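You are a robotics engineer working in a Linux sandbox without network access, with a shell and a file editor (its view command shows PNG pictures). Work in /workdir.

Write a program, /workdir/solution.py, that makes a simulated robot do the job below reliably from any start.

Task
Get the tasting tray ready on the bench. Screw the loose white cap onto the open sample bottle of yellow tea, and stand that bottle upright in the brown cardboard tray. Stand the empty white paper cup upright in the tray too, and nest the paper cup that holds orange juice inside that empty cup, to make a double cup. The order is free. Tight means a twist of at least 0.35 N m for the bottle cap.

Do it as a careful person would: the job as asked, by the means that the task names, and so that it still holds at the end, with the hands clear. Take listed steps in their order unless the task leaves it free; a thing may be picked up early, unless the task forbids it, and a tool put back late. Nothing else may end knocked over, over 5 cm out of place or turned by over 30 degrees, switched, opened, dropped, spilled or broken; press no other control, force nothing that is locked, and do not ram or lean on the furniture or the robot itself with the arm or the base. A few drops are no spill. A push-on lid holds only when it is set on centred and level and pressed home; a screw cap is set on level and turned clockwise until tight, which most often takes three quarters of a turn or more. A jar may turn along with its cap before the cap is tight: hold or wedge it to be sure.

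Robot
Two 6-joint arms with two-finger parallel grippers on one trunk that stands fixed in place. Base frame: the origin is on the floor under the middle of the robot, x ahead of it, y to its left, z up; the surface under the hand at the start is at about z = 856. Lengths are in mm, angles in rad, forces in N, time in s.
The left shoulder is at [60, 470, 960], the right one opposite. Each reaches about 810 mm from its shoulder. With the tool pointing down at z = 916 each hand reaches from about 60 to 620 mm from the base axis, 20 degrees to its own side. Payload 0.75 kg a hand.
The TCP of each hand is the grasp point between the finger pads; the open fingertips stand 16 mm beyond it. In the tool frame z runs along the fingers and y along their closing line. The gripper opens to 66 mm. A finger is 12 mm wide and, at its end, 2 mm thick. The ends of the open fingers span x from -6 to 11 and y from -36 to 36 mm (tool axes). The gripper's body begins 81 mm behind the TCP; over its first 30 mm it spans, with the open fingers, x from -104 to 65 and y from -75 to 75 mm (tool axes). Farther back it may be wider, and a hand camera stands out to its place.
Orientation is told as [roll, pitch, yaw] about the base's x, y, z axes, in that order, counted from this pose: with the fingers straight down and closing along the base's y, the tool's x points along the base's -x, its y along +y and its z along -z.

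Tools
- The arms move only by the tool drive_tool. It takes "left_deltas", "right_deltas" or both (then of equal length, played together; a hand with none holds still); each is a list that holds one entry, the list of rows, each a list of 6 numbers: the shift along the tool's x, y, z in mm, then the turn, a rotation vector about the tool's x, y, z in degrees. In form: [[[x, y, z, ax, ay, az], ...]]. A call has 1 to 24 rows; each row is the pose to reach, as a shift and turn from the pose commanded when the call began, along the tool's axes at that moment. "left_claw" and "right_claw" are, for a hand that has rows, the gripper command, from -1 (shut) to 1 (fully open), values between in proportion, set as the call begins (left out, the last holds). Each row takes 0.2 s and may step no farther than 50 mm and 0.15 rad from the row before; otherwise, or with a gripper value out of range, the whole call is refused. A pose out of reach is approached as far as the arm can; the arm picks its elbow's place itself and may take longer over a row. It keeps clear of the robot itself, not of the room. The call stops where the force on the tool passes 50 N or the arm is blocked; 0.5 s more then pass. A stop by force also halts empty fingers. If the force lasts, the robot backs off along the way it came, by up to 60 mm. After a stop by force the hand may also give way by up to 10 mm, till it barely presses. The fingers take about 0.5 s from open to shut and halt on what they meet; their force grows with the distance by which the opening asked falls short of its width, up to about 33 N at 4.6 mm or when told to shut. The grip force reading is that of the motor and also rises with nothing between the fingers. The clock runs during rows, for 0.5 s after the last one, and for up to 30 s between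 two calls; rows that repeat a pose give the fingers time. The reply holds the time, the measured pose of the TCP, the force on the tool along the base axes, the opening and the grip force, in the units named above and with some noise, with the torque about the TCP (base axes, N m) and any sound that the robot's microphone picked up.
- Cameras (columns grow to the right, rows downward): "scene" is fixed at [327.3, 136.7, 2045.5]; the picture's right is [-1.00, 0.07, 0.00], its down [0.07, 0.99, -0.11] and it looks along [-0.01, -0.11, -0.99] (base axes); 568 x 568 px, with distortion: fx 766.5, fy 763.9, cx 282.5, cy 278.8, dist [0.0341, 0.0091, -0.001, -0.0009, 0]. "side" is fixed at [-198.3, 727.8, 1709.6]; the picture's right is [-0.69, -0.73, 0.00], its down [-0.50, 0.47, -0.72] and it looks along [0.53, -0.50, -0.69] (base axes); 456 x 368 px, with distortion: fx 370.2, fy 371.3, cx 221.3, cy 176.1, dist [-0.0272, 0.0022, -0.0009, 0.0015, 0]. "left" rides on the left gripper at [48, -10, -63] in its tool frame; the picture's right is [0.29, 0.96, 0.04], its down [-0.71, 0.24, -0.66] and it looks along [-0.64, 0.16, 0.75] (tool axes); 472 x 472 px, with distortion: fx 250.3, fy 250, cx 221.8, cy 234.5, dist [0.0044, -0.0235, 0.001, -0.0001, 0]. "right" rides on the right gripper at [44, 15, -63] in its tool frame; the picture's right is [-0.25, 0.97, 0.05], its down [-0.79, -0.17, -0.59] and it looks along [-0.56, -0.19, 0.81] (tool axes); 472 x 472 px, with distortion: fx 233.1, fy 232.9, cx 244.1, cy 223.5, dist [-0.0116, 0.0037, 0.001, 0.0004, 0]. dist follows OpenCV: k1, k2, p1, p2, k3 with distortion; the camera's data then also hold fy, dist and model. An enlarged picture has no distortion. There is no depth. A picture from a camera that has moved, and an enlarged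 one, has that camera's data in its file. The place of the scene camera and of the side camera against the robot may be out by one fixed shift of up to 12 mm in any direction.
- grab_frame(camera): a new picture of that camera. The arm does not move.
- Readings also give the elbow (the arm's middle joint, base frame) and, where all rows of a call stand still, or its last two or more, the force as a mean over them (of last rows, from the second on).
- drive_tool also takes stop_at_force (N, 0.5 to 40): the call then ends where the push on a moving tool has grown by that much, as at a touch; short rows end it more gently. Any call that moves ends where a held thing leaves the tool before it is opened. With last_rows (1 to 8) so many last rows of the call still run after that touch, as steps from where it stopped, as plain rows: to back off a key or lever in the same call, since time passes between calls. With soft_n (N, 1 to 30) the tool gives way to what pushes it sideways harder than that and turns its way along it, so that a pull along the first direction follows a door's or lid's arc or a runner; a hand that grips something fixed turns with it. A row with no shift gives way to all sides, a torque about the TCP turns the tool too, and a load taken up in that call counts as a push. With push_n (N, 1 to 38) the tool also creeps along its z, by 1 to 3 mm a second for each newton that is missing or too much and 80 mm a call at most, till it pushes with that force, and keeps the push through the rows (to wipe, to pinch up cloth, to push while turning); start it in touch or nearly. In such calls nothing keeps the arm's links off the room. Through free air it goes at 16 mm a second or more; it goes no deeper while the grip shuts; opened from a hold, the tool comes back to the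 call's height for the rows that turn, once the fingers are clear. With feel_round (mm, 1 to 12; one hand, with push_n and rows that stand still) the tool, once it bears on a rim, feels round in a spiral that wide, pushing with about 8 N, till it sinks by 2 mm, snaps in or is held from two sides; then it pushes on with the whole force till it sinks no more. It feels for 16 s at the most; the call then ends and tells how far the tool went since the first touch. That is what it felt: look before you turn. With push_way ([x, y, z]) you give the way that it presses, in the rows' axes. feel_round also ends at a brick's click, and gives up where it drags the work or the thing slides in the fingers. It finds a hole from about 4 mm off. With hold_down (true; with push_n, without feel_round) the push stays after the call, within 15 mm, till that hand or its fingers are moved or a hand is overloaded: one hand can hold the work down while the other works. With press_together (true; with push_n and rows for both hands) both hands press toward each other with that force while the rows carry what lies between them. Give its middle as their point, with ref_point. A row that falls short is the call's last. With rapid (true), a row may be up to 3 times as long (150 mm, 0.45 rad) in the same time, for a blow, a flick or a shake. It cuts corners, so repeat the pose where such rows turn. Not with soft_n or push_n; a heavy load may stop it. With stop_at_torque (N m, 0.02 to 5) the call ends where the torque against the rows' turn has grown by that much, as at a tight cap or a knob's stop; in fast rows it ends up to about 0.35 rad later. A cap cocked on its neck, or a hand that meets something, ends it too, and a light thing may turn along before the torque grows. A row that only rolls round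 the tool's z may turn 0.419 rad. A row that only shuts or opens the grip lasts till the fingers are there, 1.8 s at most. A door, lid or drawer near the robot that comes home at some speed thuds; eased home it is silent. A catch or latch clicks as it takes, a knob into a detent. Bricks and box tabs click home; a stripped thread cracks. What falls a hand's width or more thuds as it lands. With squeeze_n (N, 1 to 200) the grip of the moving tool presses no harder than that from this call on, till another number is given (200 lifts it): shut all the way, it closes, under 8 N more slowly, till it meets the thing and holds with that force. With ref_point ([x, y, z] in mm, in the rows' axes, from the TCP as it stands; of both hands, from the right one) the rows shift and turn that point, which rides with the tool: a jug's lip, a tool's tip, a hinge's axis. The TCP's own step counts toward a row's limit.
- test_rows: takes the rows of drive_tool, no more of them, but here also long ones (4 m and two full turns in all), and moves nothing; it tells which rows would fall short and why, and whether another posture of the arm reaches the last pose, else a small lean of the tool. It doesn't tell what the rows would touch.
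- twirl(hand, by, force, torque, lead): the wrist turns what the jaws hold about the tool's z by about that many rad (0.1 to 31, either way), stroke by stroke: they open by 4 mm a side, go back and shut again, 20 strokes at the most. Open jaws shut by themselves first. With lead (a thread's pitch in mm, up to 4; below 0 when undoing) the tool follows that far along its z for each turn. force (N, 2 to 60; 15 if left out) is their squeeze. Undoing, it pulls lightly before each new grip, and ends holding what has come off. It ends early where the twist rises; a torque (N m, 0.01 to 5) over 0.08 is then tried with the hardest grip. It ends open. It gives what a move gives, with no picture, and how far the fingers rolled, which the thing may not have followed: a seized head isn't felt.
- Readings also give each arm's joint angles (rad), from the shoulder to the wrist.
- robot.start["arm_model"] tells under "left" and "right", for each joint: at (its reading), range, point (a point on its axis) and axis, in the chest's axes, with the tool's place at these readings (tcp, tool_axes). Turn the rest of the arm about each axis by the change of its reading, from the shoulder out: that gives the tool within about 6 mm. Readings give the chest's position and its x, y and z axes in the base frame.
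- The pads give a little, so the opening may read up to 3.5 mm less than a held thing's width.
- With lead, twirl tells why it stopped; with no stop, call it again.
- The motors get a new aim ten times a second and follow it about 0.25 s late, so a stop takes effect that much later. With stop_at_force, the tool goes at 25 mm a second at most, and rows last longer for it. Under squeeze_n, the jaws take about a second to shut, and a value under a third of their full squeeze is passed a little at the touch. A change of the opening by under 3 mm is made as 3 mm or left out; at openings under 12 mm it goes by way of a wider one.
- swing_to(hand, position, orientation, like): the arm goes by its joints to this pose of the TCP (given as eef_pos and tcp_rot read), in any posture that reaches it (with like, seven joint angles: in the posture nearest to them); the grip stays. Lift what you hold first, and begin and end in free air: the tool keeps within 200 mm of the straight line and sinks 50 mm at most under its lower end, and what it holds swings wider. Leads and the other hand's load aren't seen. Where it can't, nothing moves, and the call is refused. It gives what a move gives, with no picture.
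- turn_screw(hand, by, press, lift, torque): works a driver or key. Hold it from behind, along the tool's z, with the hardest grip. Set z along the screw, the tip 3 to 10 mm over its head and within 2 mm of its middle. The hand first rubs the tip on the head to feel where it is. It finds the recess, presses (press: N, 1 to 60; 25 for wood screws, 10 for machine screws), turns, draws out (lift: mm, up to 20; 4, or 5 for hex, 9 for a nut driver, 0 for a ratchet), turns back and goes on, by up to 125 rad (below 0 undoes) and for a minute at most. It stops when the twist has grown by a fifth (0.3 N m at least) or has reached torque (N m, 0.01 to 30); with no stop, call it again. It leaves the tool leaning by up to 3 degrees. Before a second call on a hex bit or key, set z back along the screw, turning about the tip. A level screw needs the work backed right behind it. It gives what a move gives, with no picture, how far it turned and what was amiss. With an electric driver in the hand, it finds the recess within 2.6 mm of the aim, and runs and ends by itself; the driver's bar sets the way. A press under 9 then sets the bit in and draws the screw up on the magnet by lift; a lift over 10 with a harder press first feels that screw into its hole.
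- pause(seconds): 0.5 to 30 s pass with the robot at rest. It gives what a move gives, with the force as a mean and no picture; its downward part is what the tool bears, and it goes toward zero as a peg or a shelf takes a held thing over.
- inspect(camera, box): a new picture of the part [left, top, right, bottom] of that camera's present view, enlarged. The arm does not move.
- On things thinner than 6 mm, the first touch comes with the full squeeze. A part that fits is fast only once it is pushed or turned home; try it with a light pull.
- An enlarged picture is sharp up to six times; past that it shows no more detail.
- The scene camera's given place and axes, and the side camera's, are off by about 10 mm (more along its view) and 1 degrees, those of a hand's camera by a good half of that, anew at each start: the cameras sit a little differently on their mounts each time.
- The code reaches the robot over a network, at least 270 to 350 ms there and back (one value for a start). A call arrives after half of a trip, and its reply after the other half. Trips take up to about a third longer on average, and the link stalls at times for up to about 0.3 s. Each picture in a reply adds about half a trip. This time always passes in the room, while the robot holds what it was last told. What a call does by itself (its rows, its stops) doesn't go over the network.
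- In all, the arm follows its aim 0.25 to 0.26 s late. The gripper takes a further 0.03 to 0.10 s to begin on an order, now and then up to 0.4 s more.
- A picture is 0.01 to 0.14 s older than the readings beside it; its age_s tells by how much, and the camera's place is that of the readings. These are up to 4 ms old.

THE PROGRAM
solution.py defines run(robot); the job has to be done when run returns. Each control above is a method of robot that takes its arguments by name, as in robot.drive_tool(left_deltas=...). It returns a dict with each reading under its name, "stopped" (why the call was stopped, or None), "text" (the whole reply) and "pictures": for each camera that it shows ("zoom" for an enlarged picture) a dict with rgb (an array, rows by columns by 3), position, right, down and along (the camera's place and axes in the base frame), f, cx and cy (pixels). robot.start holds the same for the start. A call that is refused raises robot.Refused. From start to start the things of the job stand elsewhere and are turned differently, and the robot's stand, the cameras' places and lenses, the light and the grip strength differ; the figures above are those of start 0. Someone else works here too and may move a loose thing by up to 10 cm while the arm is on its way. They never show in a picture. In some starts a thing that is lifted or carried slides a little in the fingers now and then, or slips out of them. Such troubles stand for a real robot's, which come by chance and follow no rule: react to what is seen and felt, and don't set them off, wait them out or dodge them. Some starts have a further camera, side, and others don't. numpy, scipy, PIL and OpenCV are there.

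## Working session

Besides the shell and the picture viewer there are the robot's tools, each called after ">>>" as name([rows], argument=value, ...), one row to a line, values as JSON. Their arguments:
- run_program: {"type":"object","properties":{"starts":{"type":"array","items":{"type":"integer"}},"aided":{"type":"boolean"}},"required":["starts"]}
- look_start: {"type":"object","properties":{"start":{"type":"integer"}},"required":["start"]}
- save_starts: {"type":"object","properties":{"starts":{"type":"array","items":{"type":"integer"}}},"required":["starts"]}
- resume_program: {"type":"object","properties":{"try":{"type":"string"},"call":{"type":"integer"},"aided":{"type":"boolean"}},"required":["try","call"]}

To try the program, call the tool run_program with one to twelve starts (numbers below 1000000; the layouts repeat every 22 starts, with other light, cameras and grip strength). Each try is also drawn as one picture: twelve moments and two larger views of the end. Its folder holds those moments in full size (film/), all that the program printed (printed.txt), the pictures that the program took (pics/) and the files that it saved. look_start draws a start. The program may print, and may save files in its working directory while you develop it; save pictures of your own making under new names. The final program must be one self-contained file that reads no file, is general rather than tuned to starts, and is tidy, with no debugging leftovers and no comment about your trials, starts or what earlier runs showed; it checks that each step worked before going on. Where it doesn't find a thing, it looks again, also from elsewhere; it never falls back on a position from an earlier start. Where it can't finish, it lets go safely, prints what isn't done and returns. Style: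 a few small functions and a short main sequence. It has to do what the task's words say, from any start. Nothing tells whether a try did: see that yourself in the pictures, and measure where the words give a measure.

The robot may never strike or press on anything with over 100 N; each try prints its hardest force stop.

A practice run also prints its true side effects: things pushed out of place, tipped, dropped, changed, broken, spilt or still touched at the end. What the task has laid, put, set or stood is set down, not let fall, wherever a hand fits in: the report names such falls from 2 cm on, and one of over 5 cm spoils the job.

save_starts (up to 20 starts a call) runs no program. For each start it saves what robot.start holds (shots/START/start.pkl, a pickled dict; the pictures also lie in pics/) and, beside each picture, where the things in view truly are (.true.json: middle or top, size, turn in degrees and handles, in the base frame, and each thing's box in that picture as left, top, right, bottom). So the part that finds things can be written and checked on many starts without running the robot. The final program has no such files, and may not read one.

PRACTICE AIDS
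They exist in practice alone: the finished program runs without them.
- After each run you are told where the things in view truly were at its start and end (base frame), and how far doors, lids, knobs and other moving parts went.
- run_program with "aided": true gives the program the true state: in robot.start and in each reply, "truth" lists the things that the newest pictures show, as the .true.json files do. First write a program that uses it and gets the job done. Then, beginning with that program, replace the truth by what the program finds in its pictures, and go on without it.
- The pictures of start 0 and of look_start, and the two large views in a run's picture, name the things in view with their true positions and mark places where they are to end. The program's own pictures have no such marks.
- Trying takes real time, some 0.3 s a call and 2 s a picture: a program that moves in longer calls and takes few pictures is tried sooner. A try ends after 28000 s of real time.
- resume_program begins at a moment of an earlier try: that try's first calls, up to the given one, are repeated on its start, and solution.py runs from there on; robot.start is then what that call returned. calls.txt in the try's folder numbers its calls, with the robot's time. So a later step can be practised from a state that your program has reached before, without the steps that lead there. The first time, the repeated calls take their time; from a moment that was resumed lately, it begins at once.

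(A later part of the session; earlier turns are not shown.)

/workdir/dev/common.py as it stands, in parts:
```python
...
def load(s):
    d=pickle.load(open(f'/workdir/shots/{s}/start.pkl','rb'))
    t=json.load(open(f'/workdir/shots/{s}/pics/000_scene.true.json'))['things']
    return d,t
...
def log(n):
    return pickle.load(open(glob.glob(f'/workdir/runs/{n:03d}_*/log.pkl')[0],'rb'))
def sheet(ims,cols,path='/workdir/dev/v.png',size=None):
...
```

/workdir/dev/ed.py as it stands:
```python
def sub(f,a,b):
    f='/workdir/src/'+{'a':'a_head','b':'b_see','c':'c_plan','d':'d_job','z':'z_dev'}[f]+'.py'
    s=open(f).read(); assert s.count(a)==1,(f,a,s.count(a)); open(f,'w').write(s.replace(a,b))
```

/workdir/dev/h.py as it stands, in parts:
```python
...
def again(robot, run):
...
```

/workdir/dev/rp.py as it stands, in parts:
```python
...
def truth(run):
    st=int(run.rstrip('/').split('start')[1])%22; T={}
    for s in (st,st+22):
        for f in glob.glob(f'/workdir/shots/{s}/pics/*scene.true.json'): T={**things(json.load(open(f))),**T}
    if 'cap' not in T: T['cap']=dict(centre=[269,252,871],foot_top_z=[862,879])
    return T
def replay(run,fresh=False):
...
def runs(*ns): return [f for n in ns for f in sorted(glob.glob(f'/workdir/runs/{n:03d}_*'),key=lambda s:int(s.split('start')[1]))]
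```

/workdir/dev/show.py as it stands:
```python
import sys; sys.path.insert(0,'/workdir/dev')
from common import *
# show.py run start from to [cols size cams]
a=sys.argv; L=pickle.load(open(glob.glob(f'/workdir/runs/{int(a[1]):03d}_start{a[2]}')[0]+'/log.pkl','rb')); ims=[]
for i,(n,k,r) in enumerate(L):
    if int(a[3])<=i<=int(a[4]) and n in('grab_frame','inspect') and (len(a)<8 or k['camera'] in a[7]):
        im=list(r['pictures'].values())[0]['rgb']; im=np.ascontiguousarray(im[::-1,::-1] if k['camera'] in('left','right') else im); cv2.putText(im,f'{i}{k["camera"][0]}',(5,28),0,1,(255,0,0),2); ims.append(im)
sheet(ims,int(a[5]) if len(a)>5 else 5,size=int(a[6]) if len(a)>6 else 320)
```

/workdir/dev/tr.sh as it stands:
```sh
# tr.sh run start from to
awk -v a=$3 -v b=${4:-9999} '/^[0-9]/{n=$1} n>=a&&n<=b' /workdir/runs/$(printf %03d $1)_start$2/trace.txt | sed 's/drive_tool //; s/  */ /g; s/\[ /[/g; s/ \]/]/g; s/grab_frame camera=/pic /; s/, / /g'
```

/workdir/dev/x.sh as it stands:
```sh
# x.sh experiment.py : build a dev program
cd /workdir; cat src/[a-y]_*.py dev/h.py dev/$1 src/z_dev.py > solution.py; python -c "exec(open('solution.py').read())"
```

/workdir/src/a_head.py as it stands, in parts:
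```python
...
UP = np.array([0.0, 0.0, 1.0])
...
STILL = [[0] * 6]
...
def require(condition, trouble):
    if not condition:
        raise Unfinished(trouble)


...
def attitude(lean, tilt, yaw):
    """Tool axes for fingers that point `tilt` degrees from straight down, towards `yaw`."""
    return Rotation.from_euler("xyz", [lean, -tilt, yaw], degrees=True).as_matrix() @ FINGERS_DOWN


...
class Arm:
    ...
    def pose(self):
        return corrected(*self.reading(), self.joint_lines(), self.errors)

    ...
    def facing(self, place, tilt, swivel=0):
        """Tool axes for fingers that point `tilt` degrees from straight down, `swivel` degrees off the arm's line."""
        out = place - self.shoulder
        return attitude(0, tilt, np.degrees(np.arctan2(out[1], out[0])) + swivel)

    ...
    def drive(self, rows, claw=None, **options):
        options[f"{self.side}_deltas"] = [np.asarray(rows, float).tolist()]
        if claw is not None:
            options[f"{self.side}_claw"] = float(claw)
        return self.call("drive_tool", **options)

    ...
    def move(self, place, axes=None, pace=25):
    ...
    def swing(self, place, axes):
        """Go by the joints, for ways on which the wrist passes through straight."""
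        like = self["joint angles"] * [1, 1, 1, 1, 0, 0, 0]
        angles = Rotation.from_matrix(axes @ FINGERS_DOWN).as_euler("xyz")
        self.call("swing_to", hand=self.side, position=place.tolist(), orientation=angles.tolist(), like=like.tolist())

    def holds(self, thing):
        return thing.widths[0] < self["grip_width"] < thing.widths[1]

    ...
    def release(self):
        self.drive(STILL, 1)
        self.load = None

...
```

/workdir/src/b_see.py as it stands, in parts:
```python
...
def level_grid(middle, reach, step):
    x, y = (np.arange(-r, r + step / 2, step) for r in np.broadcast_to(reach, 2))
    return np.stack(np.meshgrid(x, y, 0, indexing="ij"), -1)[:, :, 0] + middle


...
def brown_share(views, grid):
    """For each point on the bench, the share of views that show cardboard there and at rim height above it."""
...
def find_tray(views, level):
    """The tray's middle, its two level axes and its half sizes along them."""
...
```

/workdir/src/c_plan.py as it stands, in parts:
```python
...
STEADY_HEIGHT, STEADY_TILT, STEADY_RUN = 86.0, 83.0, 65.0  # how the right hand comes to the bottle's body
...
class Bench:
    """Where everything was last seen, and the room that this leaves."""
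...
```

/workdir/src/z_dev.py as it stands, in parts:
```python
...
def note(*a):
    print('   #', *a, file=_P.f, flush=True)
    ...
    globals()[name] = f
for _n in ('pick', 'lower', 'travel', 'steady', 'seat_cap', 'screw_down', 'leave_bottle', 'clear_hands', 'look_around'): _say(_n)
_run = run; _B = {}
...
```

```bash
cd /workdir; cat > dev/sum.py <<'E'
import sys,glob,re
# sum.py run [starts] : short account of each try
for d in sorted(glob.glob(f'/workdir/runs/{int(sys.argv[1]):03d}_*'),key=lambda s:int(s.split('start')[1])):
    if sys.argv[2:] and d.split('start')[1] not in sys.argv[2:]: continue
    out=[]; n=0; last={}; tz=None
    for l in open(d+'/trace.txt'):
        l=re.sub(r' +',' ',l.rstrip()).replace('[ ','[').replace(' ]',']')
        if l[:1].isdigit():
            n=l.split()[0]
            f=re.search(r' F\[(.*?)\]',l)
            if f:
                F=sum(float(x)**2 for x in f[1].split(','))**.5
                if F>38: out.append(f'F{F:.0f}@{n}')
            if '0. 2.5]' in l: out.append('t'+re.search(r'Tz(\S+)',l)[1])
            for m in l.split(' STOP ')[0].split(' !! ')[1:]:
                if 'torque grew' in m: out.append('stop'+re.search(r'row (\d+)',m)[1])
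                elif 'it sank and bears' in m: pass
                elif 'since the first touch' in m: out.append('felt'+m.split(':')[1])
                else: out.append(f'!!{n}:{m[:110]}')
        elif l.startswith(' # =='):
            w=l[6:]
            if w not in('travel','clear_hands'): out.append(f'|{n} {w}')
        elif l.startswith(' # TROUBLE'): out.append(f'**{n} {l[11:]}**')
        elif l.startswith(' # find') and l.endswith('views 1'):
            v=float(re.search(r'vote (\S+)',l)[1])
            if v<.55: out.append(f'v{v}@{n}')
        elif l.startswith(' T'):
            m=re.match(r' T (\w+) \[(.*)\] yaw (\S+) tilt (\S+)',l)
            if m[1]=='tray':
                if 'tray' in last and last['tray']!=m[2]: out.append(f'TRAY[{m[2]}]{m[3]}@{n}')
                last['tray']=m[2]
            elif float(m[4])>5: out.append(f'{m[1]}^{m[4]}@{n}')
    print(d.split('/')[-1],' '.join(out))
E
python dev/sum.py 19
```

```text
019_start1 |33 look_around |33 pick empty cup v0.1@36 **36 the empty cup is not where it was expected** |73 look_around |73 pick empty cup |96 lower |103 pick juice cup cup^6@122 v0.43@128 |128 lower TRAY[452, 49, 885]11.0@133 |141 pick bottle |158 lower |166 pick cap |184 steady bottle |199 seat_cap v0.49@203 felt [-3.6, 2.0, -0.5] |211 screw_down stop23 t0.2 t0.14 t0.17 t0.68 |229 leave_bottle |234 pick capped bottle TRAY[443, 38, 885]19.0@237 |257 lower TRAY[443, 39, 885]19.0@264 |302 look_around
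019_start3 |33 look_around |33 pick empty cup cup^7@57 |58 lower |65 pick juice cup cup^6@84 v0.43@90 |91 lower |103 pick cap |120 lower |127 pick bottle |152 lower |159 pick cap |176 steady bottle |191 seat_cap felt [3.1, -3.0, -11.0] |209 screw_down stop24 t0.19 t0.21 t0.17 t0.2 t0.19 t0.58 |229 leave_bottle |234 pick capped bottle |258 lower |303 look_around
019_start9 |33 look_around |33 pick empty cup |54 lower |61 pick juice cup v0.53@82 |82 lower |94 pick bottle |111 lower |118 pick cap |137 steady bottle |149 seat_cap v0.52@154 felt [-4.5, 2.2, 0.1] |165 screw_down stop24 t0.13 t0.09 t0.11 t0.46 t0.74 |184 leave_bottle |189 pick capped bottle bottle^7@210 cap^7@210 bottle^9@214 cap^9@214 |215 lower bottle^7@219 cap^7@219 v0.44@222 |260 look_around
019_start12 |33 look_around |33 pick empty cup |52 lower |59 pick juice cup v0.45@79 |80 lower |92 pick cap |116 lower |123 pick bottle |145 lower |153 pick cap |171 steady bottle |186 seat_cap felt [-1.8, -1.0, -9.9] |198 screw_down stop24 t0.13 t0.16 t0.16 t0.16 t0.6 |215 leave_bottle |220 pick capped bottle |239 lower |283 look_around
```

```bash
cd /workdir && sh dev/tr.sh 19 1 177 238 | grep -v "move err\|^[0-9]* pic" | cut -c1-190; for s in 3 9 12; do grep -A1 "offset" runs/019_start$s/trace.txt | grep offset | tr '\n' ' '; echo; done
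```

```text
177 286.5 squeeze_n=26 left 4x[0. 0. 0. 0. 0. 0.] left_claw=-1.0 -> [325.6 265.6 874.8] F[0.2 0.3 5.7] Tz-0.01 w37.9 g25.8
 # offset [-0.4 0.4 9.3]
179 288.5 left 4x[-0.7 -1.5 -30. 0. 0. 0.] -> [320.1 269.1 889.4] F[0.0 1.0 -10.5] Tz0.06 w37.9 g26.4
180 289.8 left 2x[-6.3 -0.9 -15.3 0.1 1. -0.] -> [324.9 265.2 906.2] F[-2.5 1.9 -9.6] Tz0.06 w37.9 g25.9
 # nudge err [-0.3 0.5 1.6] q [0.1 1.1 -0.1]
 T cap [327 264 896] yaw -38.0 tilt 3 foot 887.0
 # == travel
182 294.1 left 15x[103. 35.6 -183.3 -0.2 -1.9 -12.6] -> [276.3 361.0 1090.4] F[0.3 -1.3 -9.1] Tz0.03 w37.9 g26.7
 T cap [278 363 1081] yaw -24.0 tilt 2 foot 1072.0
184 295.6 left 1x[-0.9 -4.2 2. 0.1 -0.2 2.] -> [275.7 358.2 1092.0] F[6.9 -1.7 1.9] Tz0.02 w37.9 g26.0
 # == steady bottle
 # == travel
185 300.1 right 18x[-217.5 380.8 55.1 -16.3 -43. -38.9] -> [279.3 84.6 1065.0] F[-8.1 -17.4 -4.7] Tz0.06 w65.5 g0.1
186 301.4 right 2x[-3.2 -15.4 -6.8 1.5 2.4 1.6] -> [290.3 79.0 1072.6] F[-8.6 -19.6 -7.6] Tz-0.02 w65.5 g0.0
 T cap [277 360 1082] yaw -25.0 tilt 1 foot 1074.0
 # find bottle [314.7 144.2 989.3] vote 0.68 views 1
 # moved [-1.4 -0.7 0.]
188 304.4 swing_to hand=right position=[274.8 47.9 1044.8] orientation=[-0. -1.4 1.2] like=[1.1 0.3 0. 1.3 0. 0. -0.] -> [277.6 50.4 1021.8] F[7.3 15.7 -3.9] Tz-0.08 w65.5 g0.1
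189 306.2 right 5x[15.9 -20.9 37.6 3.5 -2.7 1.8] -> [304.3 69.8 1013.8] F[-7.1 -14.0 3.2] Tz-0.01 w65.5 g0.0
190 309.3 right 11x[63.3 -7.1 12.1 0.9 1.4 -0.1] -> [312.9 73.8 950.4] F[-7.0 -12.6 5.0] Tz-0.05 w65.5 g0.0
191 310.6 right 2x[0.3 -1.1 -2.2 0.1 -0.7 -0.] -> [314.9 73.3 952.2] F[-2.0 -6.4 5.9] Tz0.12 w65.5 g0.1
192 311.8 right 2x[2.7 0. -2.2 0. 0.1 -0.] -> [315.0 72.7 953.3] F[1.8 5.9 5.7] Tz0.06 w65.5 g0.0
193 313.0 right 2x[3.7 0.2 -1.6 -0. 0.5 0.] -> [313.7 70.4 949.6] F[2.2 6.0 3.8] Tz-0.02 w65.5 g0.0
 # nudge err [-0.1 -0.7 -0.2] q [0.1 -0.7 -0.]
194 314.9 right 5x[0.3 2.6 29.5 0. 0. 0.] -> [323.5 94.7 941.5] F[-5.6 -16.0 3.3] Tz0.08 w65.5 g0.0
195 316.1 right 2x[-5. 0.1 -0.5 0. -1.6 0.] -> [323.9 95.3 945.1] F[-1.3 -4.9 4.8] Tz0.06 w65.5 g0.0
 # nudge err [-0.2 0.2 -1.5] q [0.1 -0.7 -0.]
196 317.8 right 4x[-0.9 1.3 18.5 0. 0. 0.] -> [331.2 111.0 945.0] F[-5.8 -16.8 4.4] Tz0.01 w65.5 g0.0
 # nudge err [0.5 -0.1 0.6] q [0.1 -0.7 -0.1]
197 319.2 right 3x[1. 1.7 14.3 0. 0. 0.] -> [336.9 124.7 943.2] F[-5.9 -17.4 4.7] Tz0.04 w65.5 g0.2
 # nudge err [0.5 -0.1 0.6] q [0.1 -0.6 -0.1]
198 320.6 right 3x[0.8 1.1 6.5 0. 0. 0.] -> [339.3 130.8 942.3] F[-6.4 -17.0 4.4] Tz0.07 w65.5 g0.1
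 # nudge err [0.5 -0.1 0.5] q [0.1 -0.6 -0.1]
199 322.7 squeeze_n=20 right 4x[0. 0. 0. 0. 0. 0.] right_claw=-1.0 -> [339.2 131.9 942.5] F[-8.1 -17.0 3.6] Tz-0.15 w54.2 g18.8
 # == seat_cap
 # == travel
200 328.1 left 23x[-127.5 -176. 49. -0.5 0.2 -124.1] -> [307.0 140.8 1057.1] F[-10.2 14.2 -9.3] Tz0.0 w37.9 g25.6
 T bottle [313 146 929] yaw 140.0 tilt 1 foot 855.0
 T cap [309 138 1046] yaw 98.0 tilt 3 foot 1036.0
202 329.7 left 1x[-4.5 -5.6 1.7 -2. -1.2 -0.9] -> [311.8 145.6 1056.1] F[-12.5 13.1 -8.5] Tz0.06 w37.9 g26.1
 T cap [314 143 1044] yaw 99.0 tilt 1 foot 1036.0
 # find bottle [313.1 147.5 989.3] vote 0.49 views 1
 # moved [-1.6 3.3 0.]
204 331.7 left 3x[-4. 0.3 12.7 0. 0. 0.] -> [311.6 147.3 1041.3] F[5.6 -7.7 7.4] Tz0.0 w37.9 g25.9
205 333.0 left 2x[-1.9 1. 0. -0.3 -0.5 -0.] -> [310.8 148.2 1041.5] F[-1.0 0.2 -1.7] Tz0.07 w37.9 g25.4
 # nudge err [0.5 -0.9 0.2] q [0.1 1.6 2.6]
206 334.2 left 2x[-1.1 -0.2 11.1 0. 0. 0.] -> [309.5 149.9 1031.0] F[6.8 -7.8 6.0] Tz-0.01 w37.9 g25.7
 # nudge err [-0.7 0.8 0.] q [0.1 1.5 2.6]
207 335.7 left 3x[0.8 -1. 7.6 0. 0. 0.] -> [310.2 149.0 1026.3] F[3.5 -5.4 7.3] Tz0.0 w37.9 g25.3
208 337.0 left 2x[-0.1 -0.2 2.9 0. 0. -0.] -> [310.6 148.8 1023.7] F[3.8 -4.8 7.2] Tz0.01 w37.9 g26.3
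 # nudge err [0.4 -0.3 0.3] q [0.1 1.5 2.6]
 T cap [312 147 1012] yaw 99.0 tilt 1 foot 1004.0
210 355.7 push_n=8 feel_round=4 left 2x[0. 0. 0. 0. 0. 0.] -> [306.8 151.5 1011.0] F[-3.5 -4.4 18.7] Tz-0.01 w37.9 g25.2 !! the left tool went since the first touch: [-3.6 2.0 -0.5]
 T bottle [309 149 929] yaw 140.0 tilt 0 foot 855.0
 T cap [309 149 1000] yaw 98.0 tilt 0 foot 992.0
 # sunk [3.4 -2.3 9.4]
 # == screw_down
212 361.7 push_n=4 stop_at_torque=0.4 left 23x[0. 0. 0. 0. 0. 297.4] -> [309.4 152.6 1008.0] F[0.3 2.7 1.4] Tz-0.17 w38.2 g27.2 !! stopped in row 23 (left hand): the torque grew by the amoun
 T bottle [309 150 929] yaw 137.0 tilt 0 foot 855.0
 T cap [309 150 997] yaw -168.0 tilt 1 foot 989.0
214 363.4 left 1x[0. 0. 0. 0. 0. 0.] left_claw=1.0 -> [309.1 152.4 1008.0] F[1.9 -0.9 0.0] Tz-0.05 w66.0 g0.1
215 366.8 left 12x[0. 0. 0. 0. 0. -275.3] -> [308.6 151.8 1008.0] F[1.9 -1.7 1.9] Tz-0.02 w66.0 g0.0
216 368.0 left 2x[2.8 -1.1 0.1 0.4 0.7 -0.] -> [309.3 150.6 1008.0] F[0.0 -0.2 1.0] Tz-0.03 w66.0 g0.1
217 369.2 left 2x[1.5 -0.7 0. 0.2 0.4 0.] -> [310.2 148.8 1008.1] F[0.4 1.3 0.9] Tz-0.08 w66.0 g0.1
 # nudge err [-0.1 -0.5 -0.1] q [0.1 1.4 2.6]
218 371.7 squeeze_n=26 left 4x[0. 0. 0. 0. 0. 0.] left_claw=-1.0 -> [309.7 146.5 1008.2] F[-5.4 5.4 -0.1] Tz0.03 w37.7 g26.6
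219 372.9 left 2x[0. 0. 0. 0. 0. 2.5] -> [309.7 146.5 1008.2] F[3.8 -5.6 2.4] Tz0.2 w37.7 g26.0
220 374.2 left 2x[0. 0. 0. 0. 0. 2.5] -> [309.5 146.4 1008.2] F[5.5 -8.3 6.0] Tz0.14 w37.7 g26.5
221 375.4 left 2x[0. 0. 0. 0. 0. 2.5] -> [309.4 146.3 1008.2] F[5.1 -8.3 5.4] Tz0.17 w37.7 g26.4
222 376.6 left 2x[0. 0. 0. 0. 0. 2.5] -> [309.4 146.3 1008.2] F[-0.9 -2.6 1.5] Tz0.68 w37.7 g25.9
 T bottle [311 149 929] yaw 137.0 tilt 0 foot 855.0
 T cap [311 150 997] yaw -175.0 tilt 0 foot 989.0
 # == clear_hands
224 378.4 left 1x[0. 0. 0. 0. 0. 0.] left_claw=1.0 -> [310.7 147.7 1008.3] F[-0.8 1.1 -0.7] Tz-0.02 w65.8 g0.0
 # == travel
225 380.5 left 6x[2.8 1.1 -39.9 0. 0. 0.] -> [310.2 148.5 1039.2] F[-2.6 4.7 -8.8] Tz0.0 w65.8 g0.1
226 381.8 left 2x[0.5 0.4 -9.1 -0. -0.1 -0.] -> [310.5 148.2 1048.3] F[-3.8 3.9 -9.1] Tz0.01 w65.8 g0.0
 # nudge err [-0.2 0.8 0.] q [0.1 1.6 2.5]
227 387.0 left 22x[-210.8 33.8 -52.7 -1.4 -0.8 117.1] -> [277.8 359.7 1094.5] F[11.6 -5.8 6.1] Tz0.03 w65.8 g0.1
228 388.1 left 1x[0.8 -3.4 5.9 -0.6 -0.6 0.7] -> [273.1 359.0 1089.4] F[11.0 -2.6 9.1] Tz-0.09 w65.8 g0.0
229 389.3 right 1x[0. 0. 0. 0. 0. 0.] right_claw=1.0 -> [337.1 133.9 942.2] F[1.1 -2.5 0.7] Tz0.09 w65.8 g0.2
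 # == leave_bottle
230 392.0 right 9x[-9.8 -4.7 -65.7 0. 0. 0.] -> [311.5 76.4 945.6] F[7.4 16.0 -8.0] Tz-0.01 w65.8 g0.0
231 395.0 right 10x[-100.6 -2.6 -52.7 0.4 -1. -0.3] -> [294.8 36.1 1055.7] F[5.6 15.4 -2.8] Tz-0.02 w65.8 g0.1
232 398.1 swing_to hand=right position=[300. -150. 1096.] orientation=[-0. -0.3 0.9] like=[1.2 0.2 0. 2. 0. -0. -0.] -> [300.3 -147.5 1077.5] F[-0.4 0.5 -9.4] Tz0.03 w65.8 g0.0
 # == travel
233 400.7 right 9x[173.1 -104.3 -67.8 0. 18.7 25.8] -> [276.0 -359.2 1096.4] F[9.9 5.7 5.8] Tz-0.02 w65.8 g0.0
234 402.0 right 2x[-1.6 7.9 6.9 -0.4 -1.1 -0.8] -> [273.0 -353.2 1090.2] F[11.8 4.0 9.1] Tz0.07 w65.8 g0.1
 # plan capped bottle [(np.float64(0.3) 25)]
 # == pick capped bottle
 # == travel
235 404.7 left 9x[-130. -171.8 49.9 5.4 -24.7 24.6] -> [305.9 148.9 1049.8] F[-6.8 10.4 -3.7] Tz0.02 w65.8 g0.0
236 405.8 left 1x[-1.8 5.3 1.2 -0.1 1.2 -0.1] -> [311.3 148.0 1050.7] F[-9.6 10.2 -6.4] Tz0.05 w65.8 g0.0
 T bottle [310 149 929] yaw 137.0 tilt 0 foot 855.0
 T cup [401 -6 893] yaw 143.0 tilt 0 foot 860.0
 T cup [401 -6 918] yaw 33.0 tilt 0 foot 884.0
 T cap [310 149 997] yaw -174.0 tilt 0 foot 989.0
 T tray [443 38 885] yaw 19.0 tilt 0 foot 855.0
 # find capped bottle [312.5 148.5 1006.] vote 0.81 views 1
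 # moved [-0.6 0.9 0.]
238 409.3 left 11x[28.9 3.6 53. 0. 0. 0.] -> [312.6 148.6 995.9] F[0.2 -2.5 7.8] Tz-0.04 w65.8 g0.1
   # offset [-0.5 -0.1 -0.9]    # offset [ 1.5 -0.1  0.4]    # offset [-0.8 -2.4  9. ]    # offset [-0.1  0.1 -1. ]    # offset [-1.2  1.1  6.8]    # offset [-0.4  0.4 -0.8] 
   # offset [ 0.1 -1.5 -2.1]    # offset [-0.3 -0.7 -0.3]    # offset [-0.  -0.3 -0.7]    # offset [ 0.2 -1.   8.1]    # offset [ 0.6  0.3 -0.6] 
   # offset [-0.7 -0.5 -1.3]    # offset [-1.1  0.6 -2.2]    # offset [-0.2  0.7  9.4]    # offset [-0.3  0.8 -1. ]    # offset [-0.3  0.3  7. ]    # offset [-0.7  0.3 -0.1] 
```

View /workdir/runs/019_start1/film.png

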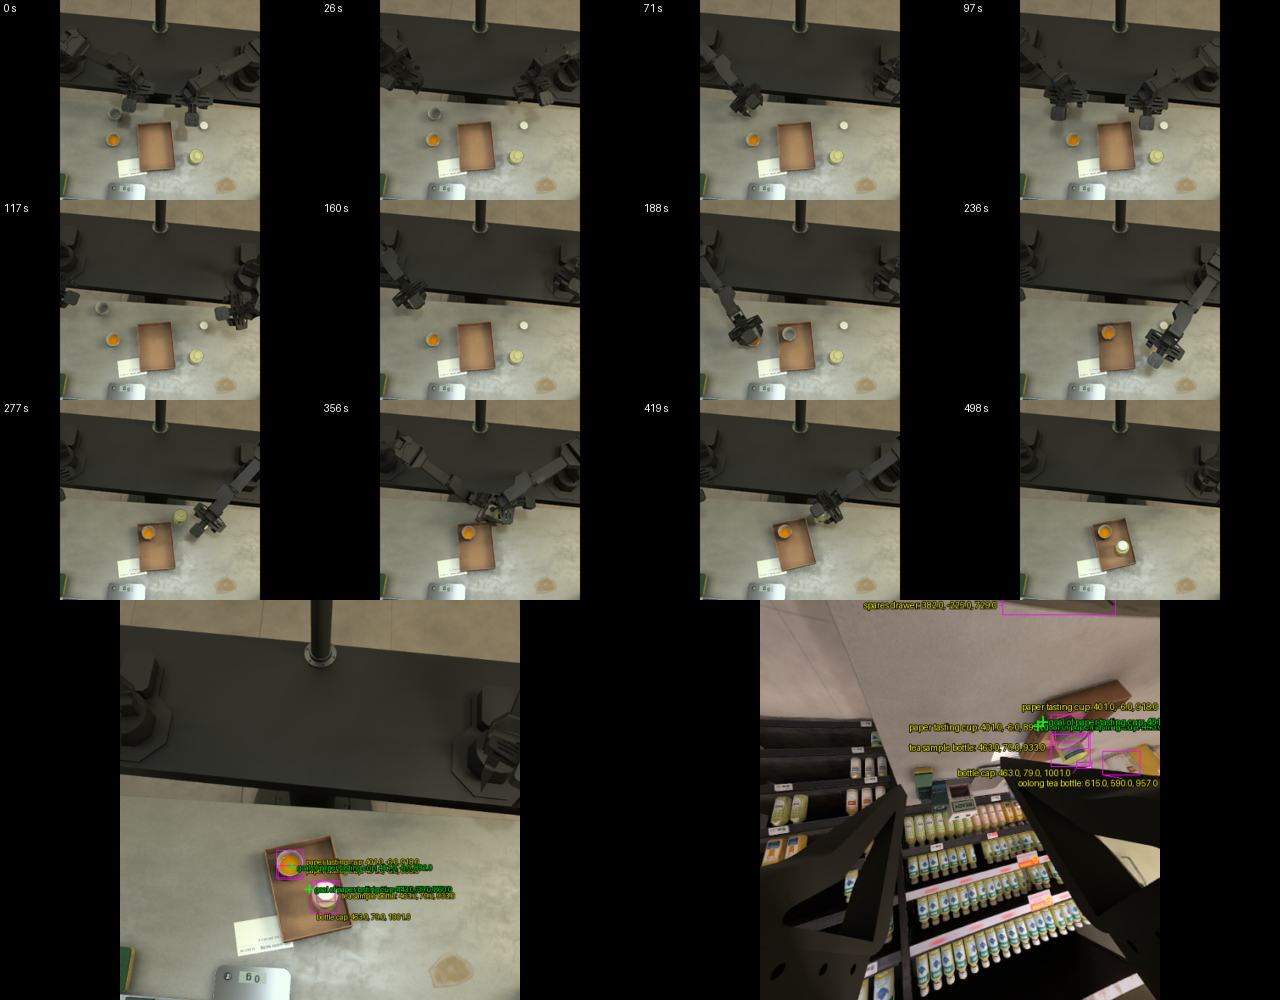

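```bash
cd /workdir && sh dev/tr.sh 19 1 128 240 | awk '/^[0-9]/{n=$1} /T (cup|tray)/{print n, $0}'; python - <<'E'
import sys; sys.path.insert(0,'dev')
from common import *
L=pickle.load(open('runs/019_start1/log.pkl','rb'))
for i,(n,k,r) in enumerate(L):
    if 180<i<240 and n=='grab_frame': print(i,[(t['centre'],t['yaw']) for t in r['truth'] if t['name']=='cardboard delivery tray'])
print([ (i,list(L[i][2].get('pictures',{})), 'truth' in L[i][2]) for i in (229,230,232)])
E
ls runs/019_start1/film; python dev/show.py 19 1 185 238 5 320
```

```text
128  T cup [403 11 973] yaw 22.0 tilt 1 foot 939.0
133  T cup [404 11 893] yaw 135.0 tilt 0 foot 860.0
133  T cup [404 11 922] yaw 23.0 tilt 1 foot 888.0
133  T tray [452 49 885] yaw 11.0 tilt 0 foot 855.0
136  T cup [404 11 918] yaw 24.0 tilt 0 foot 884.0
237  T cup [401 -6 893] yaw 143.0 tilt 0 foot 860.0
237  T cup [401 -6 918] yaw 33.0 tilt 0 foot 884.0
237  T tray [443 38 885] yaw 19.0 tilt 0 foot 855.0
181 [([452.0, 49.0, 885.0], 11.0)]
183 [([452.0, 49.0, 885.0], 11.0)]
187 [([452.0, 49.0, 885.0], 11.0)]
201 [([452.0, 49.0, 885.0], 11.0)]
203 [([452.0, 49.0, 885.0], 11.0)]
209 [([452.0, 49.0, 885.0], 11.0)]
211 [([452.0, 49.0, 885.0], 11.0)]
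213 [([452.0, 49.0, 885.0], 11.0)]
223 [([452.0, 49.0, 885.0], 11.0)]
237 [([443.0, 38.0, 885.0], 19.0)]
[(229, [], True), (230, [], True), (232, [], True)]
00_0s.png
01_26s.png
02_71s.png
03_97s.png
04_117s.png
05_160s.png
06_188s.png
07_236s.png
08_277s.png
09_356s.png
10_419s.png
11_498s.png
```

View /workdir/dev/v.png

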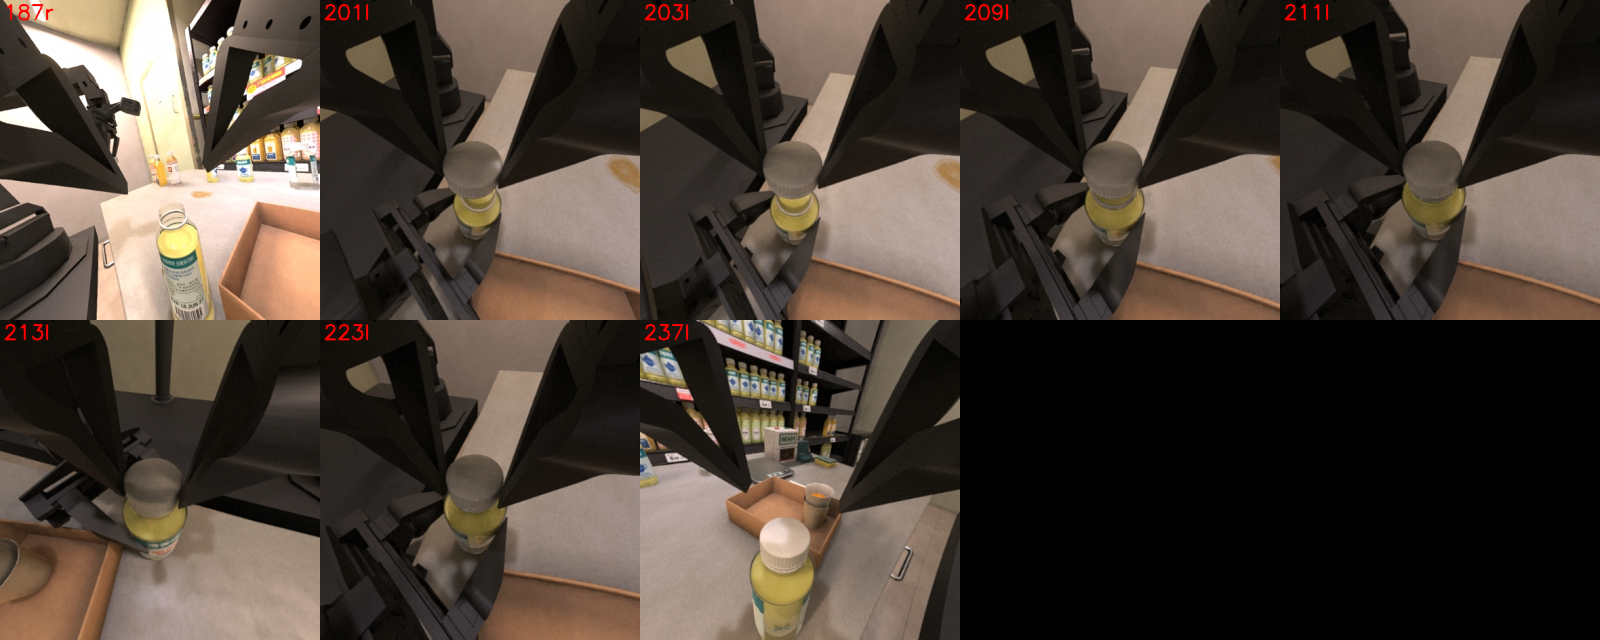

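```bash
cd /workdir && cat >> dev/h.py <<'E'
def bench_at(run, n):
    import pickle
    B = pickle.load(open(f'/workdir/runs/{run}/bench.pkl', 'rb')); d = dict(B[max(k for k in B if k <= n)])
    names = {t.name: t for t in globals().values() if isinstance(t, Thing)}
    bench = Bench(); feet = d.pop('feet'); bench.__dict__.update(d); bench.feet.update({names[k]: v for k, v in feet.items()})
    return bench
E
cat > dev/e13.py <<'E'
def run(robot):
    left, right = again(robot, '019_start1'); bench = bench_at('019_start1', 228)
    def t(cam='scene'): note([(x['centre'], x['yaw']) for x in robot.grab_frame(camera=cam)['truth'] if x['name'] == 'cardboard delivery tray'])
    t()
    p = np.array([400, 290, bench.level + 100]); left.move(p + 100 * UP, attitude(0, 35, -110)); left.move(p, attitude(0, 35, -110)); t('left')
    right.release(); t('left')
    place, axes = right.pose()
    start = place - STEADY_RUN * axes[:, 2]
    right.move(start + 10 * UP, axes, 8); t('left')
    right.move(start + 100 * UP - 40 * axes[:, 2], axes, 12); t('left')
    place = np.array([300, -150, bench.level + 240])
    right.swing(place, right.facing(place, 20)); t('left')
E
sh dev/x.sh e13.py
```

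```text
(no output)
```

>>> resume_program(try="019_start1", call=228, aided=true)

```text
start 1: the program ran to its end; ended at 408 s after 13 calls; force stops 0; side effects: none; picture: runs/020_start1/film.png
truly, at the start (base frame, mm): tea sample bottle middle [485.0, 227.0, 929.0], turned 162.0 degrees; delivery tray top [451.0, 49.0, 860.0], turned 11.0 degrees; paper tasting cup middle [324.0, -157.0, 889.0], turned 125.0 degrees; paper tasting cup middle [446.0, -145.0, 889.0], turned 9.0 degrees; bottle cap middle [327.0, 264.0, 864.0], turned -38.0 degrees; cardboard delivery tray middle [451.0, 49.0, 885.0], turned 11.0 degrees; delivery card middle [555.0, -50.0, 856.0], turned -75.0 degrees; stationery drawer middle [365.0, 168.0, 729.0], slid to 0.0 (shut 0.0, open 330.0); spares drawer middle [382.0, -225.0, 729.0], slid to 0.0 (shut 0.0, open 330.0); kitchen scale tare button middle [654.0, -115.0, 874.0], slid to -0.0 (shut 0.0, open 2.0)
truly, at the end (base frame, mm): tea sample bottle middle [311.0, 149.0, 929.0], turned 137.0 degrees; delivery tray top [444.0, 40.0, 860.0], turned 18.0 degrees; paper tasting cup middle [402.0, -4.0, 893.0], turned 143.0 degrees; paper tasting cup middle [402.0, -4.0, 918.0], turned 32.0 degrees; bottle cap middle [311.0, 149.0, 997.0], turned -174.0 degrees; stationery drawer middle [365.0, 168.0, 729.0], slid to 0.0 (shut 0.0, open 330.0); cardboard delivery tray middle [444.0, 40.0, 885.0], turned 18.0 degrees; delivery card middle [555.0, -51.0, 856.0], turned -75.0 degrees; tag drawer middle [348.0, 561.0, 729.0], slid to 0.0 (shut 0.0, open 330.0); spares drawer middle [382.0, -225.0, 729.0], slid to 0.0 (shut 0.0, open 330.0); oolong tea bottle middle [615.0, 590.0, 957.0], turned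 -88.0 degrees; green tea bottle middle [742.0, 428.0, 929.0], turned 19.0 degrees; bottle cap middle [742.0, 428.0, 997.0], turned 19.0 degrees; bottle cap middle [615.0, 590.0, 1053.0], turned -88.0 degrees; kitchen scale tare button middle [654.0, -115.0, 874.0], slid to -0.0 (shut 0.0, open 2.0); green tea bottle middle [807.0, 294.0, 929.0], turned -76.0 degrees
truly, parts that move: stationery drawer slides from 0 (shut) to 330 (open) mm: 0 at the start, 0 to 0 on the way, 0 at the end; spares drawer slides from 0 (shut) to 330 (open) mm: 0 at the start, 0 to 0 on the way, 0 at the end; kitchen scale tare button slides from 0 (shut) to 2 (open) mm: -0 at the start, -0 to -0 on the way, -0 at the end; print button slides from 0 (shut) to 3 (open) mm: -0 at the start, -0 to -0 on the way, -0 at the end; power button slides from 0 (shut) to 3 (open) mm: -0 at the start, -0 to -0 on the way, -0 at the end; tag drawer slides from 0 (shut) to 330 (open) mm: 0 at the start, 0 to 0 on the way, 0 at the end; sticker roll lid turns from 0 (shut) to 105 (open) degrees: -0 at the start, -0 to -0 on the way, -0 at the end
```

```bash
cd /workdir && sh dev/tr.sh 20 1 0 | grep -v " T \|pic " | cut -c1-160; python dev/show.py 20 1 0 99 3 530 left
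```

```text
1 389.5 pause seconds=0.5
 # [([452.0 49.0 885.0] 11.0)]
3 394.3 left 17x[-141.8 -6. 36.1 25.2 -28.6 80.4] -> [393.7 287.5 1056.9] F[-15.1 1.3 -5.3] Tz0.29 w65.8 g0.1
 # move err [-6.6 -2.1 -4.] q [0.6 1.6 -1.8]
4 395.9 left 4x[62.2 4.9 73.2 -1.2 -0.2 -0.] -> [403.3 289.1 965.6] F[2.5 -0.6 6.2] Tz-0.24 w65.8 g0.2
 # move err [1.7 -1. 4.8] q [0.7 1.3 -2.]
 # [([452.0 49.0 885.0] 11.0)]
6 397.6 right 1x[0. 0. 0. 0. 0. 0.] right_claw=1.0 -> [337.0 134.1 942.0] F[0.8 -2.4 -0.1] Tz0.09 w65.8 g0.1
 # [([452.0 49.0 885.0] 11.0)]
8 400.8 right 9x[-9.8 -4.7 -65.7 0. 0. 0.] -> [311.7 76.0 945.6] F[7.0 15.8 -7.6] Tz-0.07 w65.8 g0.1
 # move err [-0.3 2. -11.9] q [0.1 -0.7 -0.]
 # [([444.0 40.0 885.0] 18.0)]
10 404.1 right 10x[-100.4 -2.1 -52.2 0.5 -1. -0.3] -> [295.6 36.6 1055.9] F[6.6 14.8 -5.6] Tz0.02 w65.8 g0.0
 # move err [2.6 -1.9 5.9] q [0.1 -0.5 -0.1]
 # [([444.0 40.0 885.0] 18.0)]
12 407.7 swing_to hand=right position=[300. -150. 1096.] orientation=[-0. -0.3 0.9] like=[1.2 0.2 0. 2. 0. -0. -0.] -> [300.1 -147.9 1077.2] F[-0.7 -0.1 -9.3] T
 # [([444.0 40.0 885.0] 18.0)]
```

View /workdir/dev/v.png

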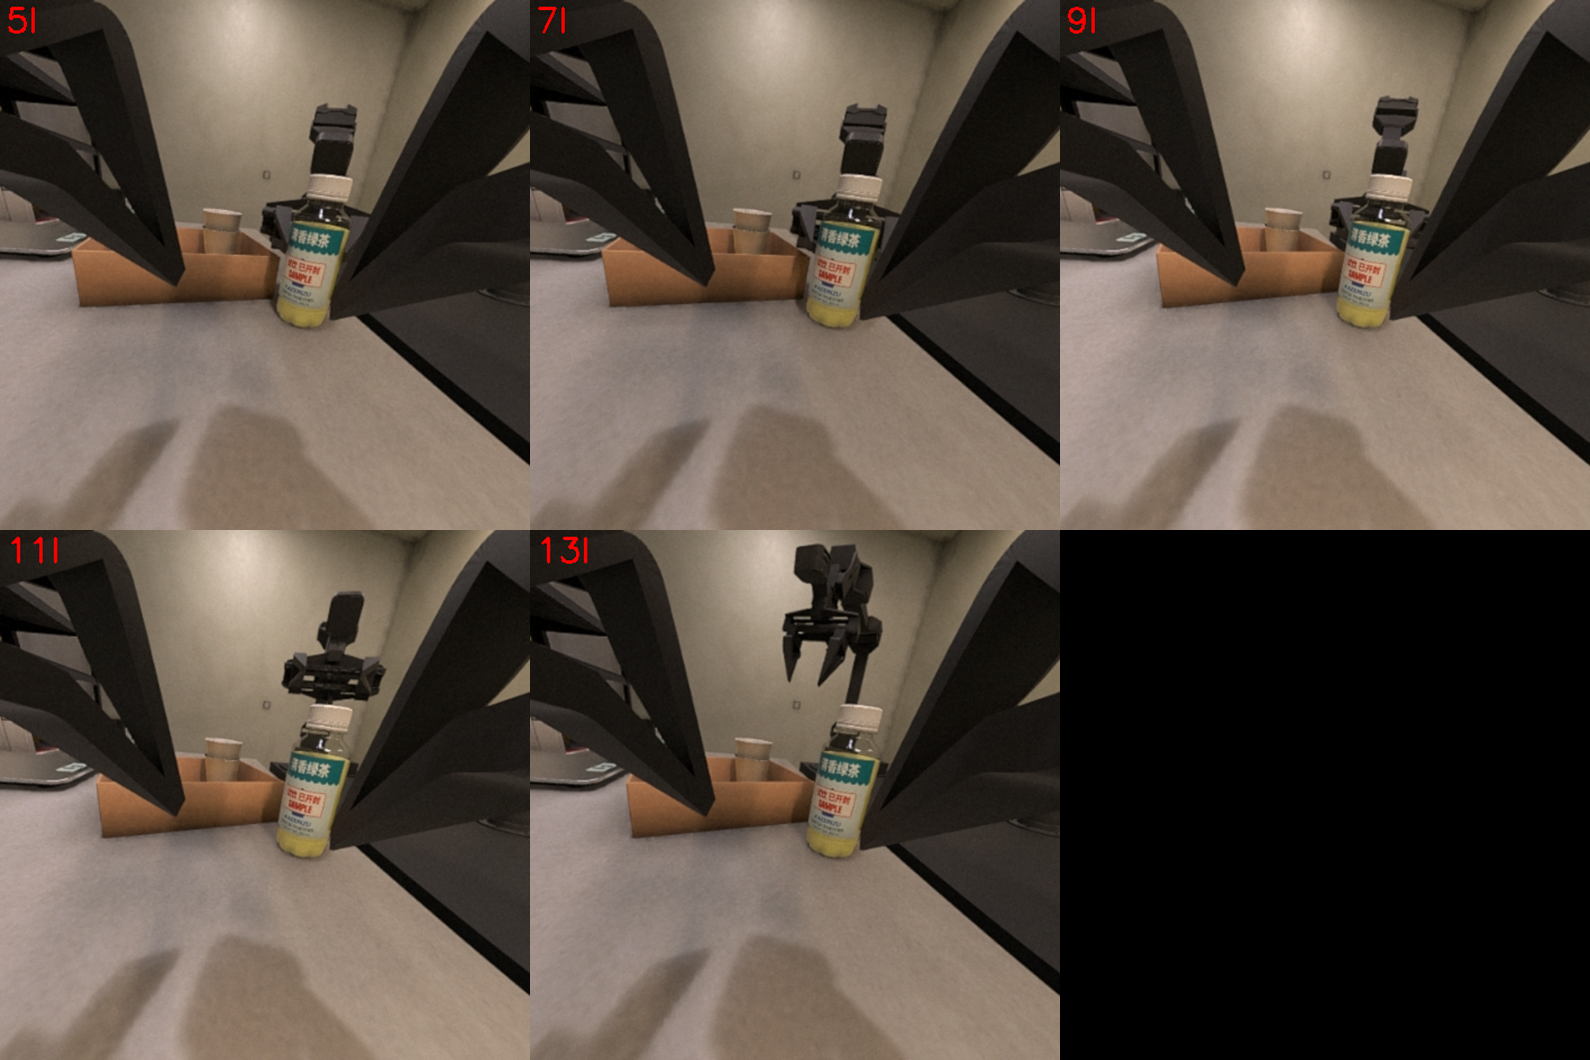

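```bash
cd /workdir && cat > dev/t15.py <<'E'
from rp import *
ims=[]
for run in runs(19):
    L,arms,V=replay(run); B=pickle.load(open(run+'/bench.pkl','rb')); b=B[max(B)]
    for views in (V[:22],V[-22:]):
        grid=level_grid(b['tray'][0],(220,260),2)
        s=brown_share(views,grid); ims.append(cv2.applyColorMap(np.uint8(s*255),cv2.COLORMAP_JET)[::-1,::-1,::-1])
sheet(ims,4,size=350)
E
python dev/t15.py
```

```text
(no output)
```

View /workdir/dev/v.png

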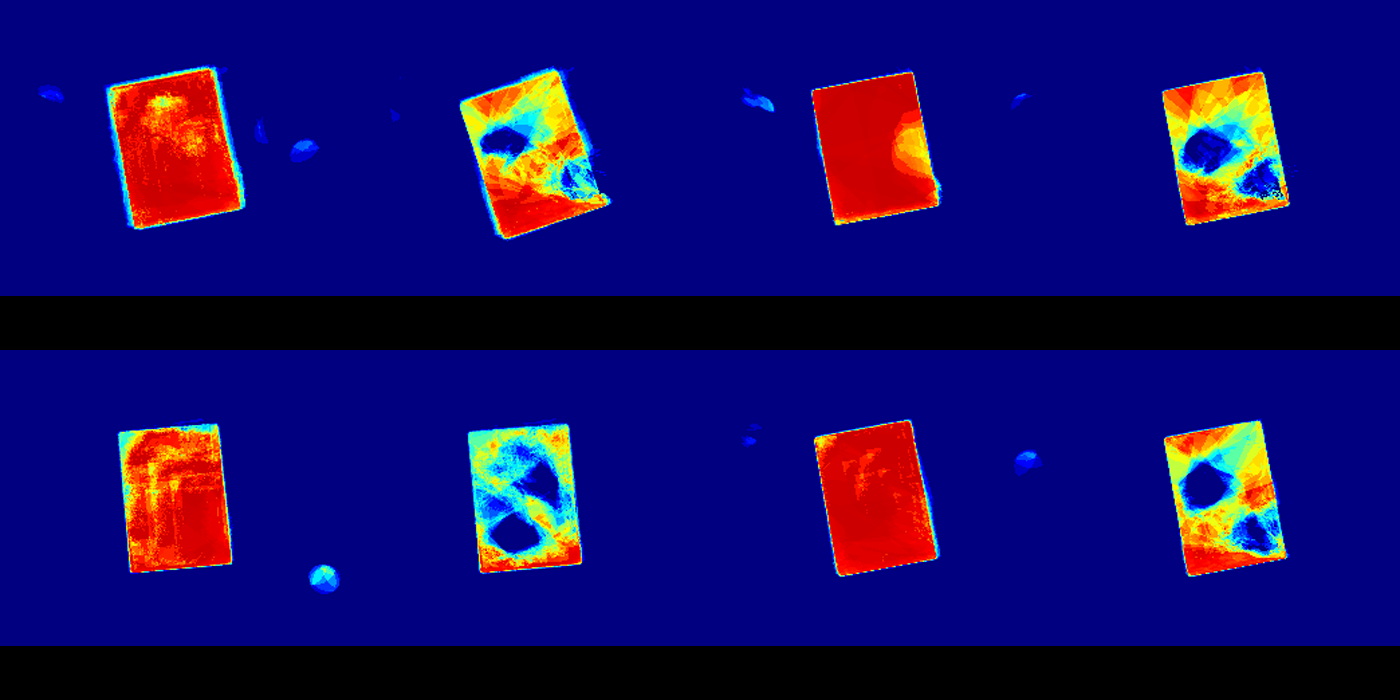

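```bash
cd /workdir
python - <<'E'
import sys; sys.path.insert(0,'dev')
from ed import sub
sub('b','''> 0.5), cv2.MORPH_OPEN, np.ones((9, 9)))
    outlines = cv2.findContours(mask, cv2.RETR_EXTERNAL, cv2.CHAIN_APPROX_NONE)[0]
    require(outlines, "the tray was not found")
    columns, rows = max(outlines, key=cv2.contourArea)[:, 0].T
    middle, size, yaw = cv2.minAreaRect(np.float32(grid[rows, columns, :2]))
    require(min(size) > 110, "the tray was not found")
''','''> 0.27), cv2.MORPH_OPEN, np.ones((5, 5)))
    _, pieces, figures, middles = cv2.connectedComponentsWithStats(mask)  # what stands in the tray cuts it up
    areas = np.r_[0, figures[1:, cv2.CC_STAT_AREA]]
    belongs = (areas > 450) & (np.linalg.norm(middles - middles[areas.argmax()], axis=1) < 100)
    require(belongs.any(), "the tray was not found")
    middle, size, yaw = cv2.minAreaRect(np.float32(grid[belongs[pieces], :2]))
    require(110 < min(size) and max(size) < 290, "the tray was not found")
''')
sub('d','''    place, axes = right.pose()
    start = place - STEADY_RUN * axes[:, 2]
    right.move(start + 10 * UP, axes, 8)
    right.move(start + 100 * UP - 40 * axes[:, 2], axes, 12)
''','''    place, axes = right.pose()
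    right.move(place + 45 * UP, axes, 8)
    right.move(place + 100 * UP - (STEADY_RUN + 40) * axes[:, 2], axes, 12)
''')
sub('c','86.0, 83.0, 65.0','90.0, 83.0, 65.0')
sub('d','''    for wide in (4, 7):
        left.drive(STILL * 2, push_n=8, feel_round=wide)
''','''    for search in ({}, {"feel_round": 4}, {"feel_round": 7}):
        left.drive(STILL * 8, push_n=6, **search)
''')
E
cat > dev/t15.py <<'E'
from rp import *
for run in runs(6,7,19):
    try: L,arms,V=replay(run)
    except Exception as e: continue
    if len(V)<22: continue
    T=truth(run); t=[v for k,v in T.items() if 'tray' in k and 'centre' in v][0]
    for views in (V[:22],V[-22:])[:1+('019' in run)]:
        m,a,h=find_tray(views,t['foot_top_z'][0]); print(run[-11:],(m-t['centre'])[:2],np.sort(2*h)[::-1]-t['size'][:2],end=' | ')
E
python dev/t15.py; cat > dev/held.py <<'E'
from rp import *
# held.py run [starts]: the held thing's middle in tool axes at each picture
for run in runs(int(sys.argv[1])):
    if sys.argv[2:] and run.split('start')[1] not in sys.argv[2:]: continue
    L,arms,V=replay(run); print(run[-11:],end=''); first=None
    for v in V:
        a=v.arm; a.readings.update(v.rd); p,R=a.pose()
        if a['grip_width']>62 or not v.truth:
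            if first is not None and first[1]==a.side: first=None
            continue
        c=[t for t in v.truth if t['name'] in(('bottle cap',) if a.side=='left' and a['grip_width']<44 else ('tea sample bottle','paper tasting cup'))]
        if not c: continue
        t=min(c,key=lambda t:np.linalg.norm(t['centre']-p)); o=R.T@(t['centre']-p)
        if first is None: first=(o,a.side); last=0*o; print('\n  ',t['name'].split()[-1],v.n,end=':')
        d=o-first[0]
        if np.abs(d-last).max()>1.8: print(f" {v.n}{np.round(d).astype(int)}^{t['tilt']}w{a['grip_width']:.0f}",end=''); last=d
        if t['name']=='bottle cap' and L[v.n+1][1].get('push_n') in(6,8) and not L[v.n-1][1].get('push_n'):
            b=[t for t in v.truth if t['name']=='tea sample bottle'][0]; print(' ALIGN',(np.array(t['centre'])-b['centre'])[:2],b['tilt'],t['tilt'],end='')
    print()
E
echo; python dev/held.py 19 | tr -d '\n' | sed 's/\/\?019_/\n/g'
```

```text
/006_start0 [ 0.5 -1.9] [15.  12.6] | /006_start1 [ 7.  -1.6] [10.8 24.4] | /006_start4 [6.3 2.1] [ 3.4 10.6] | /006_start5 [-5.5 -2.1] [-3.   1.5] | /006_start6 [ 3.2 -4.7] [10.7 26. ] | /006_start9 [-0.3 -0.5] [-2.9  0.5] | 006_start10 [5.4 1.6] [0.8 4.7] | 006_start11 [8.  3.6] [-1.4 -2.9] | 006_start13 [10.   2.9] [ 7.3 20.1] | 006_start14 [ 0.6 -0.4] [ 2.5 17.6] | 006_start16 [-4.1 -6.1] [-1.4  0.7] | 006_start19 [ 5.3 -8.2] [ 3.9 19.1] | /007_start0 [-0.1 -2.5] [13.1 12.1] | /019_start1 [ 6.6 -3.2] [ 9.9 22.2] | /019_start1 [ -2.8 -11.2] [10.  15.5] | /019_start3 [-0.9 -2.2] [0.3 8.6] | /019_start3 [-1.8 -0.8] [0.1 2.1] | /019_start9 [-1.1 -0. ] [-3.5  0.5] | /019_start9 [-1.3  0.5] [-3.2  1.1] | 019_start12 [ 1.9 -0.6] [-1.2  3.8] | 019_start12 [1.8 0. ] [-1.2  2.2] | 

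start1   cup 88:   cup 119: 128[-2 -1  1]^1w48   bottle 152:   cap 178: 201[-1  2  1]^3w38 ALIGN [-1.  1.] 1 1 213[-5  2  0]^1w38 223[-8  2  0]^0w38   bottle 249:
start3   cup 50:   cup 81:   cap 114:   bottle 146: 151[-1  0  2]^1w53   cap 170: 194[-1 -2 -1]^1w38 ALIGN [-1.  3.] 0 1 223[ 8 -2  5]^0w39   bottle 250:
start9   cup 45:   cup 73:   bottle 105:   cap 130: 133[ 0  0 -3]^3w38 136[1 2 0]^2w38 ALIGN [-1.  2.] 0 0 178[-2  2  0]^1w38   bottle 207:
start12   cup 44:   cup 70:   cap 108: 120[2 0 0]^2w38   bottle 139: 144[-1 -1  2]^1w55   cap 165: 189[-6  6  1]^1w38 ALIGN [-2.  1.] 0 1 200[-10   1   0]^1w38 210[-3  7  1]^2w39   bottle 231:
```

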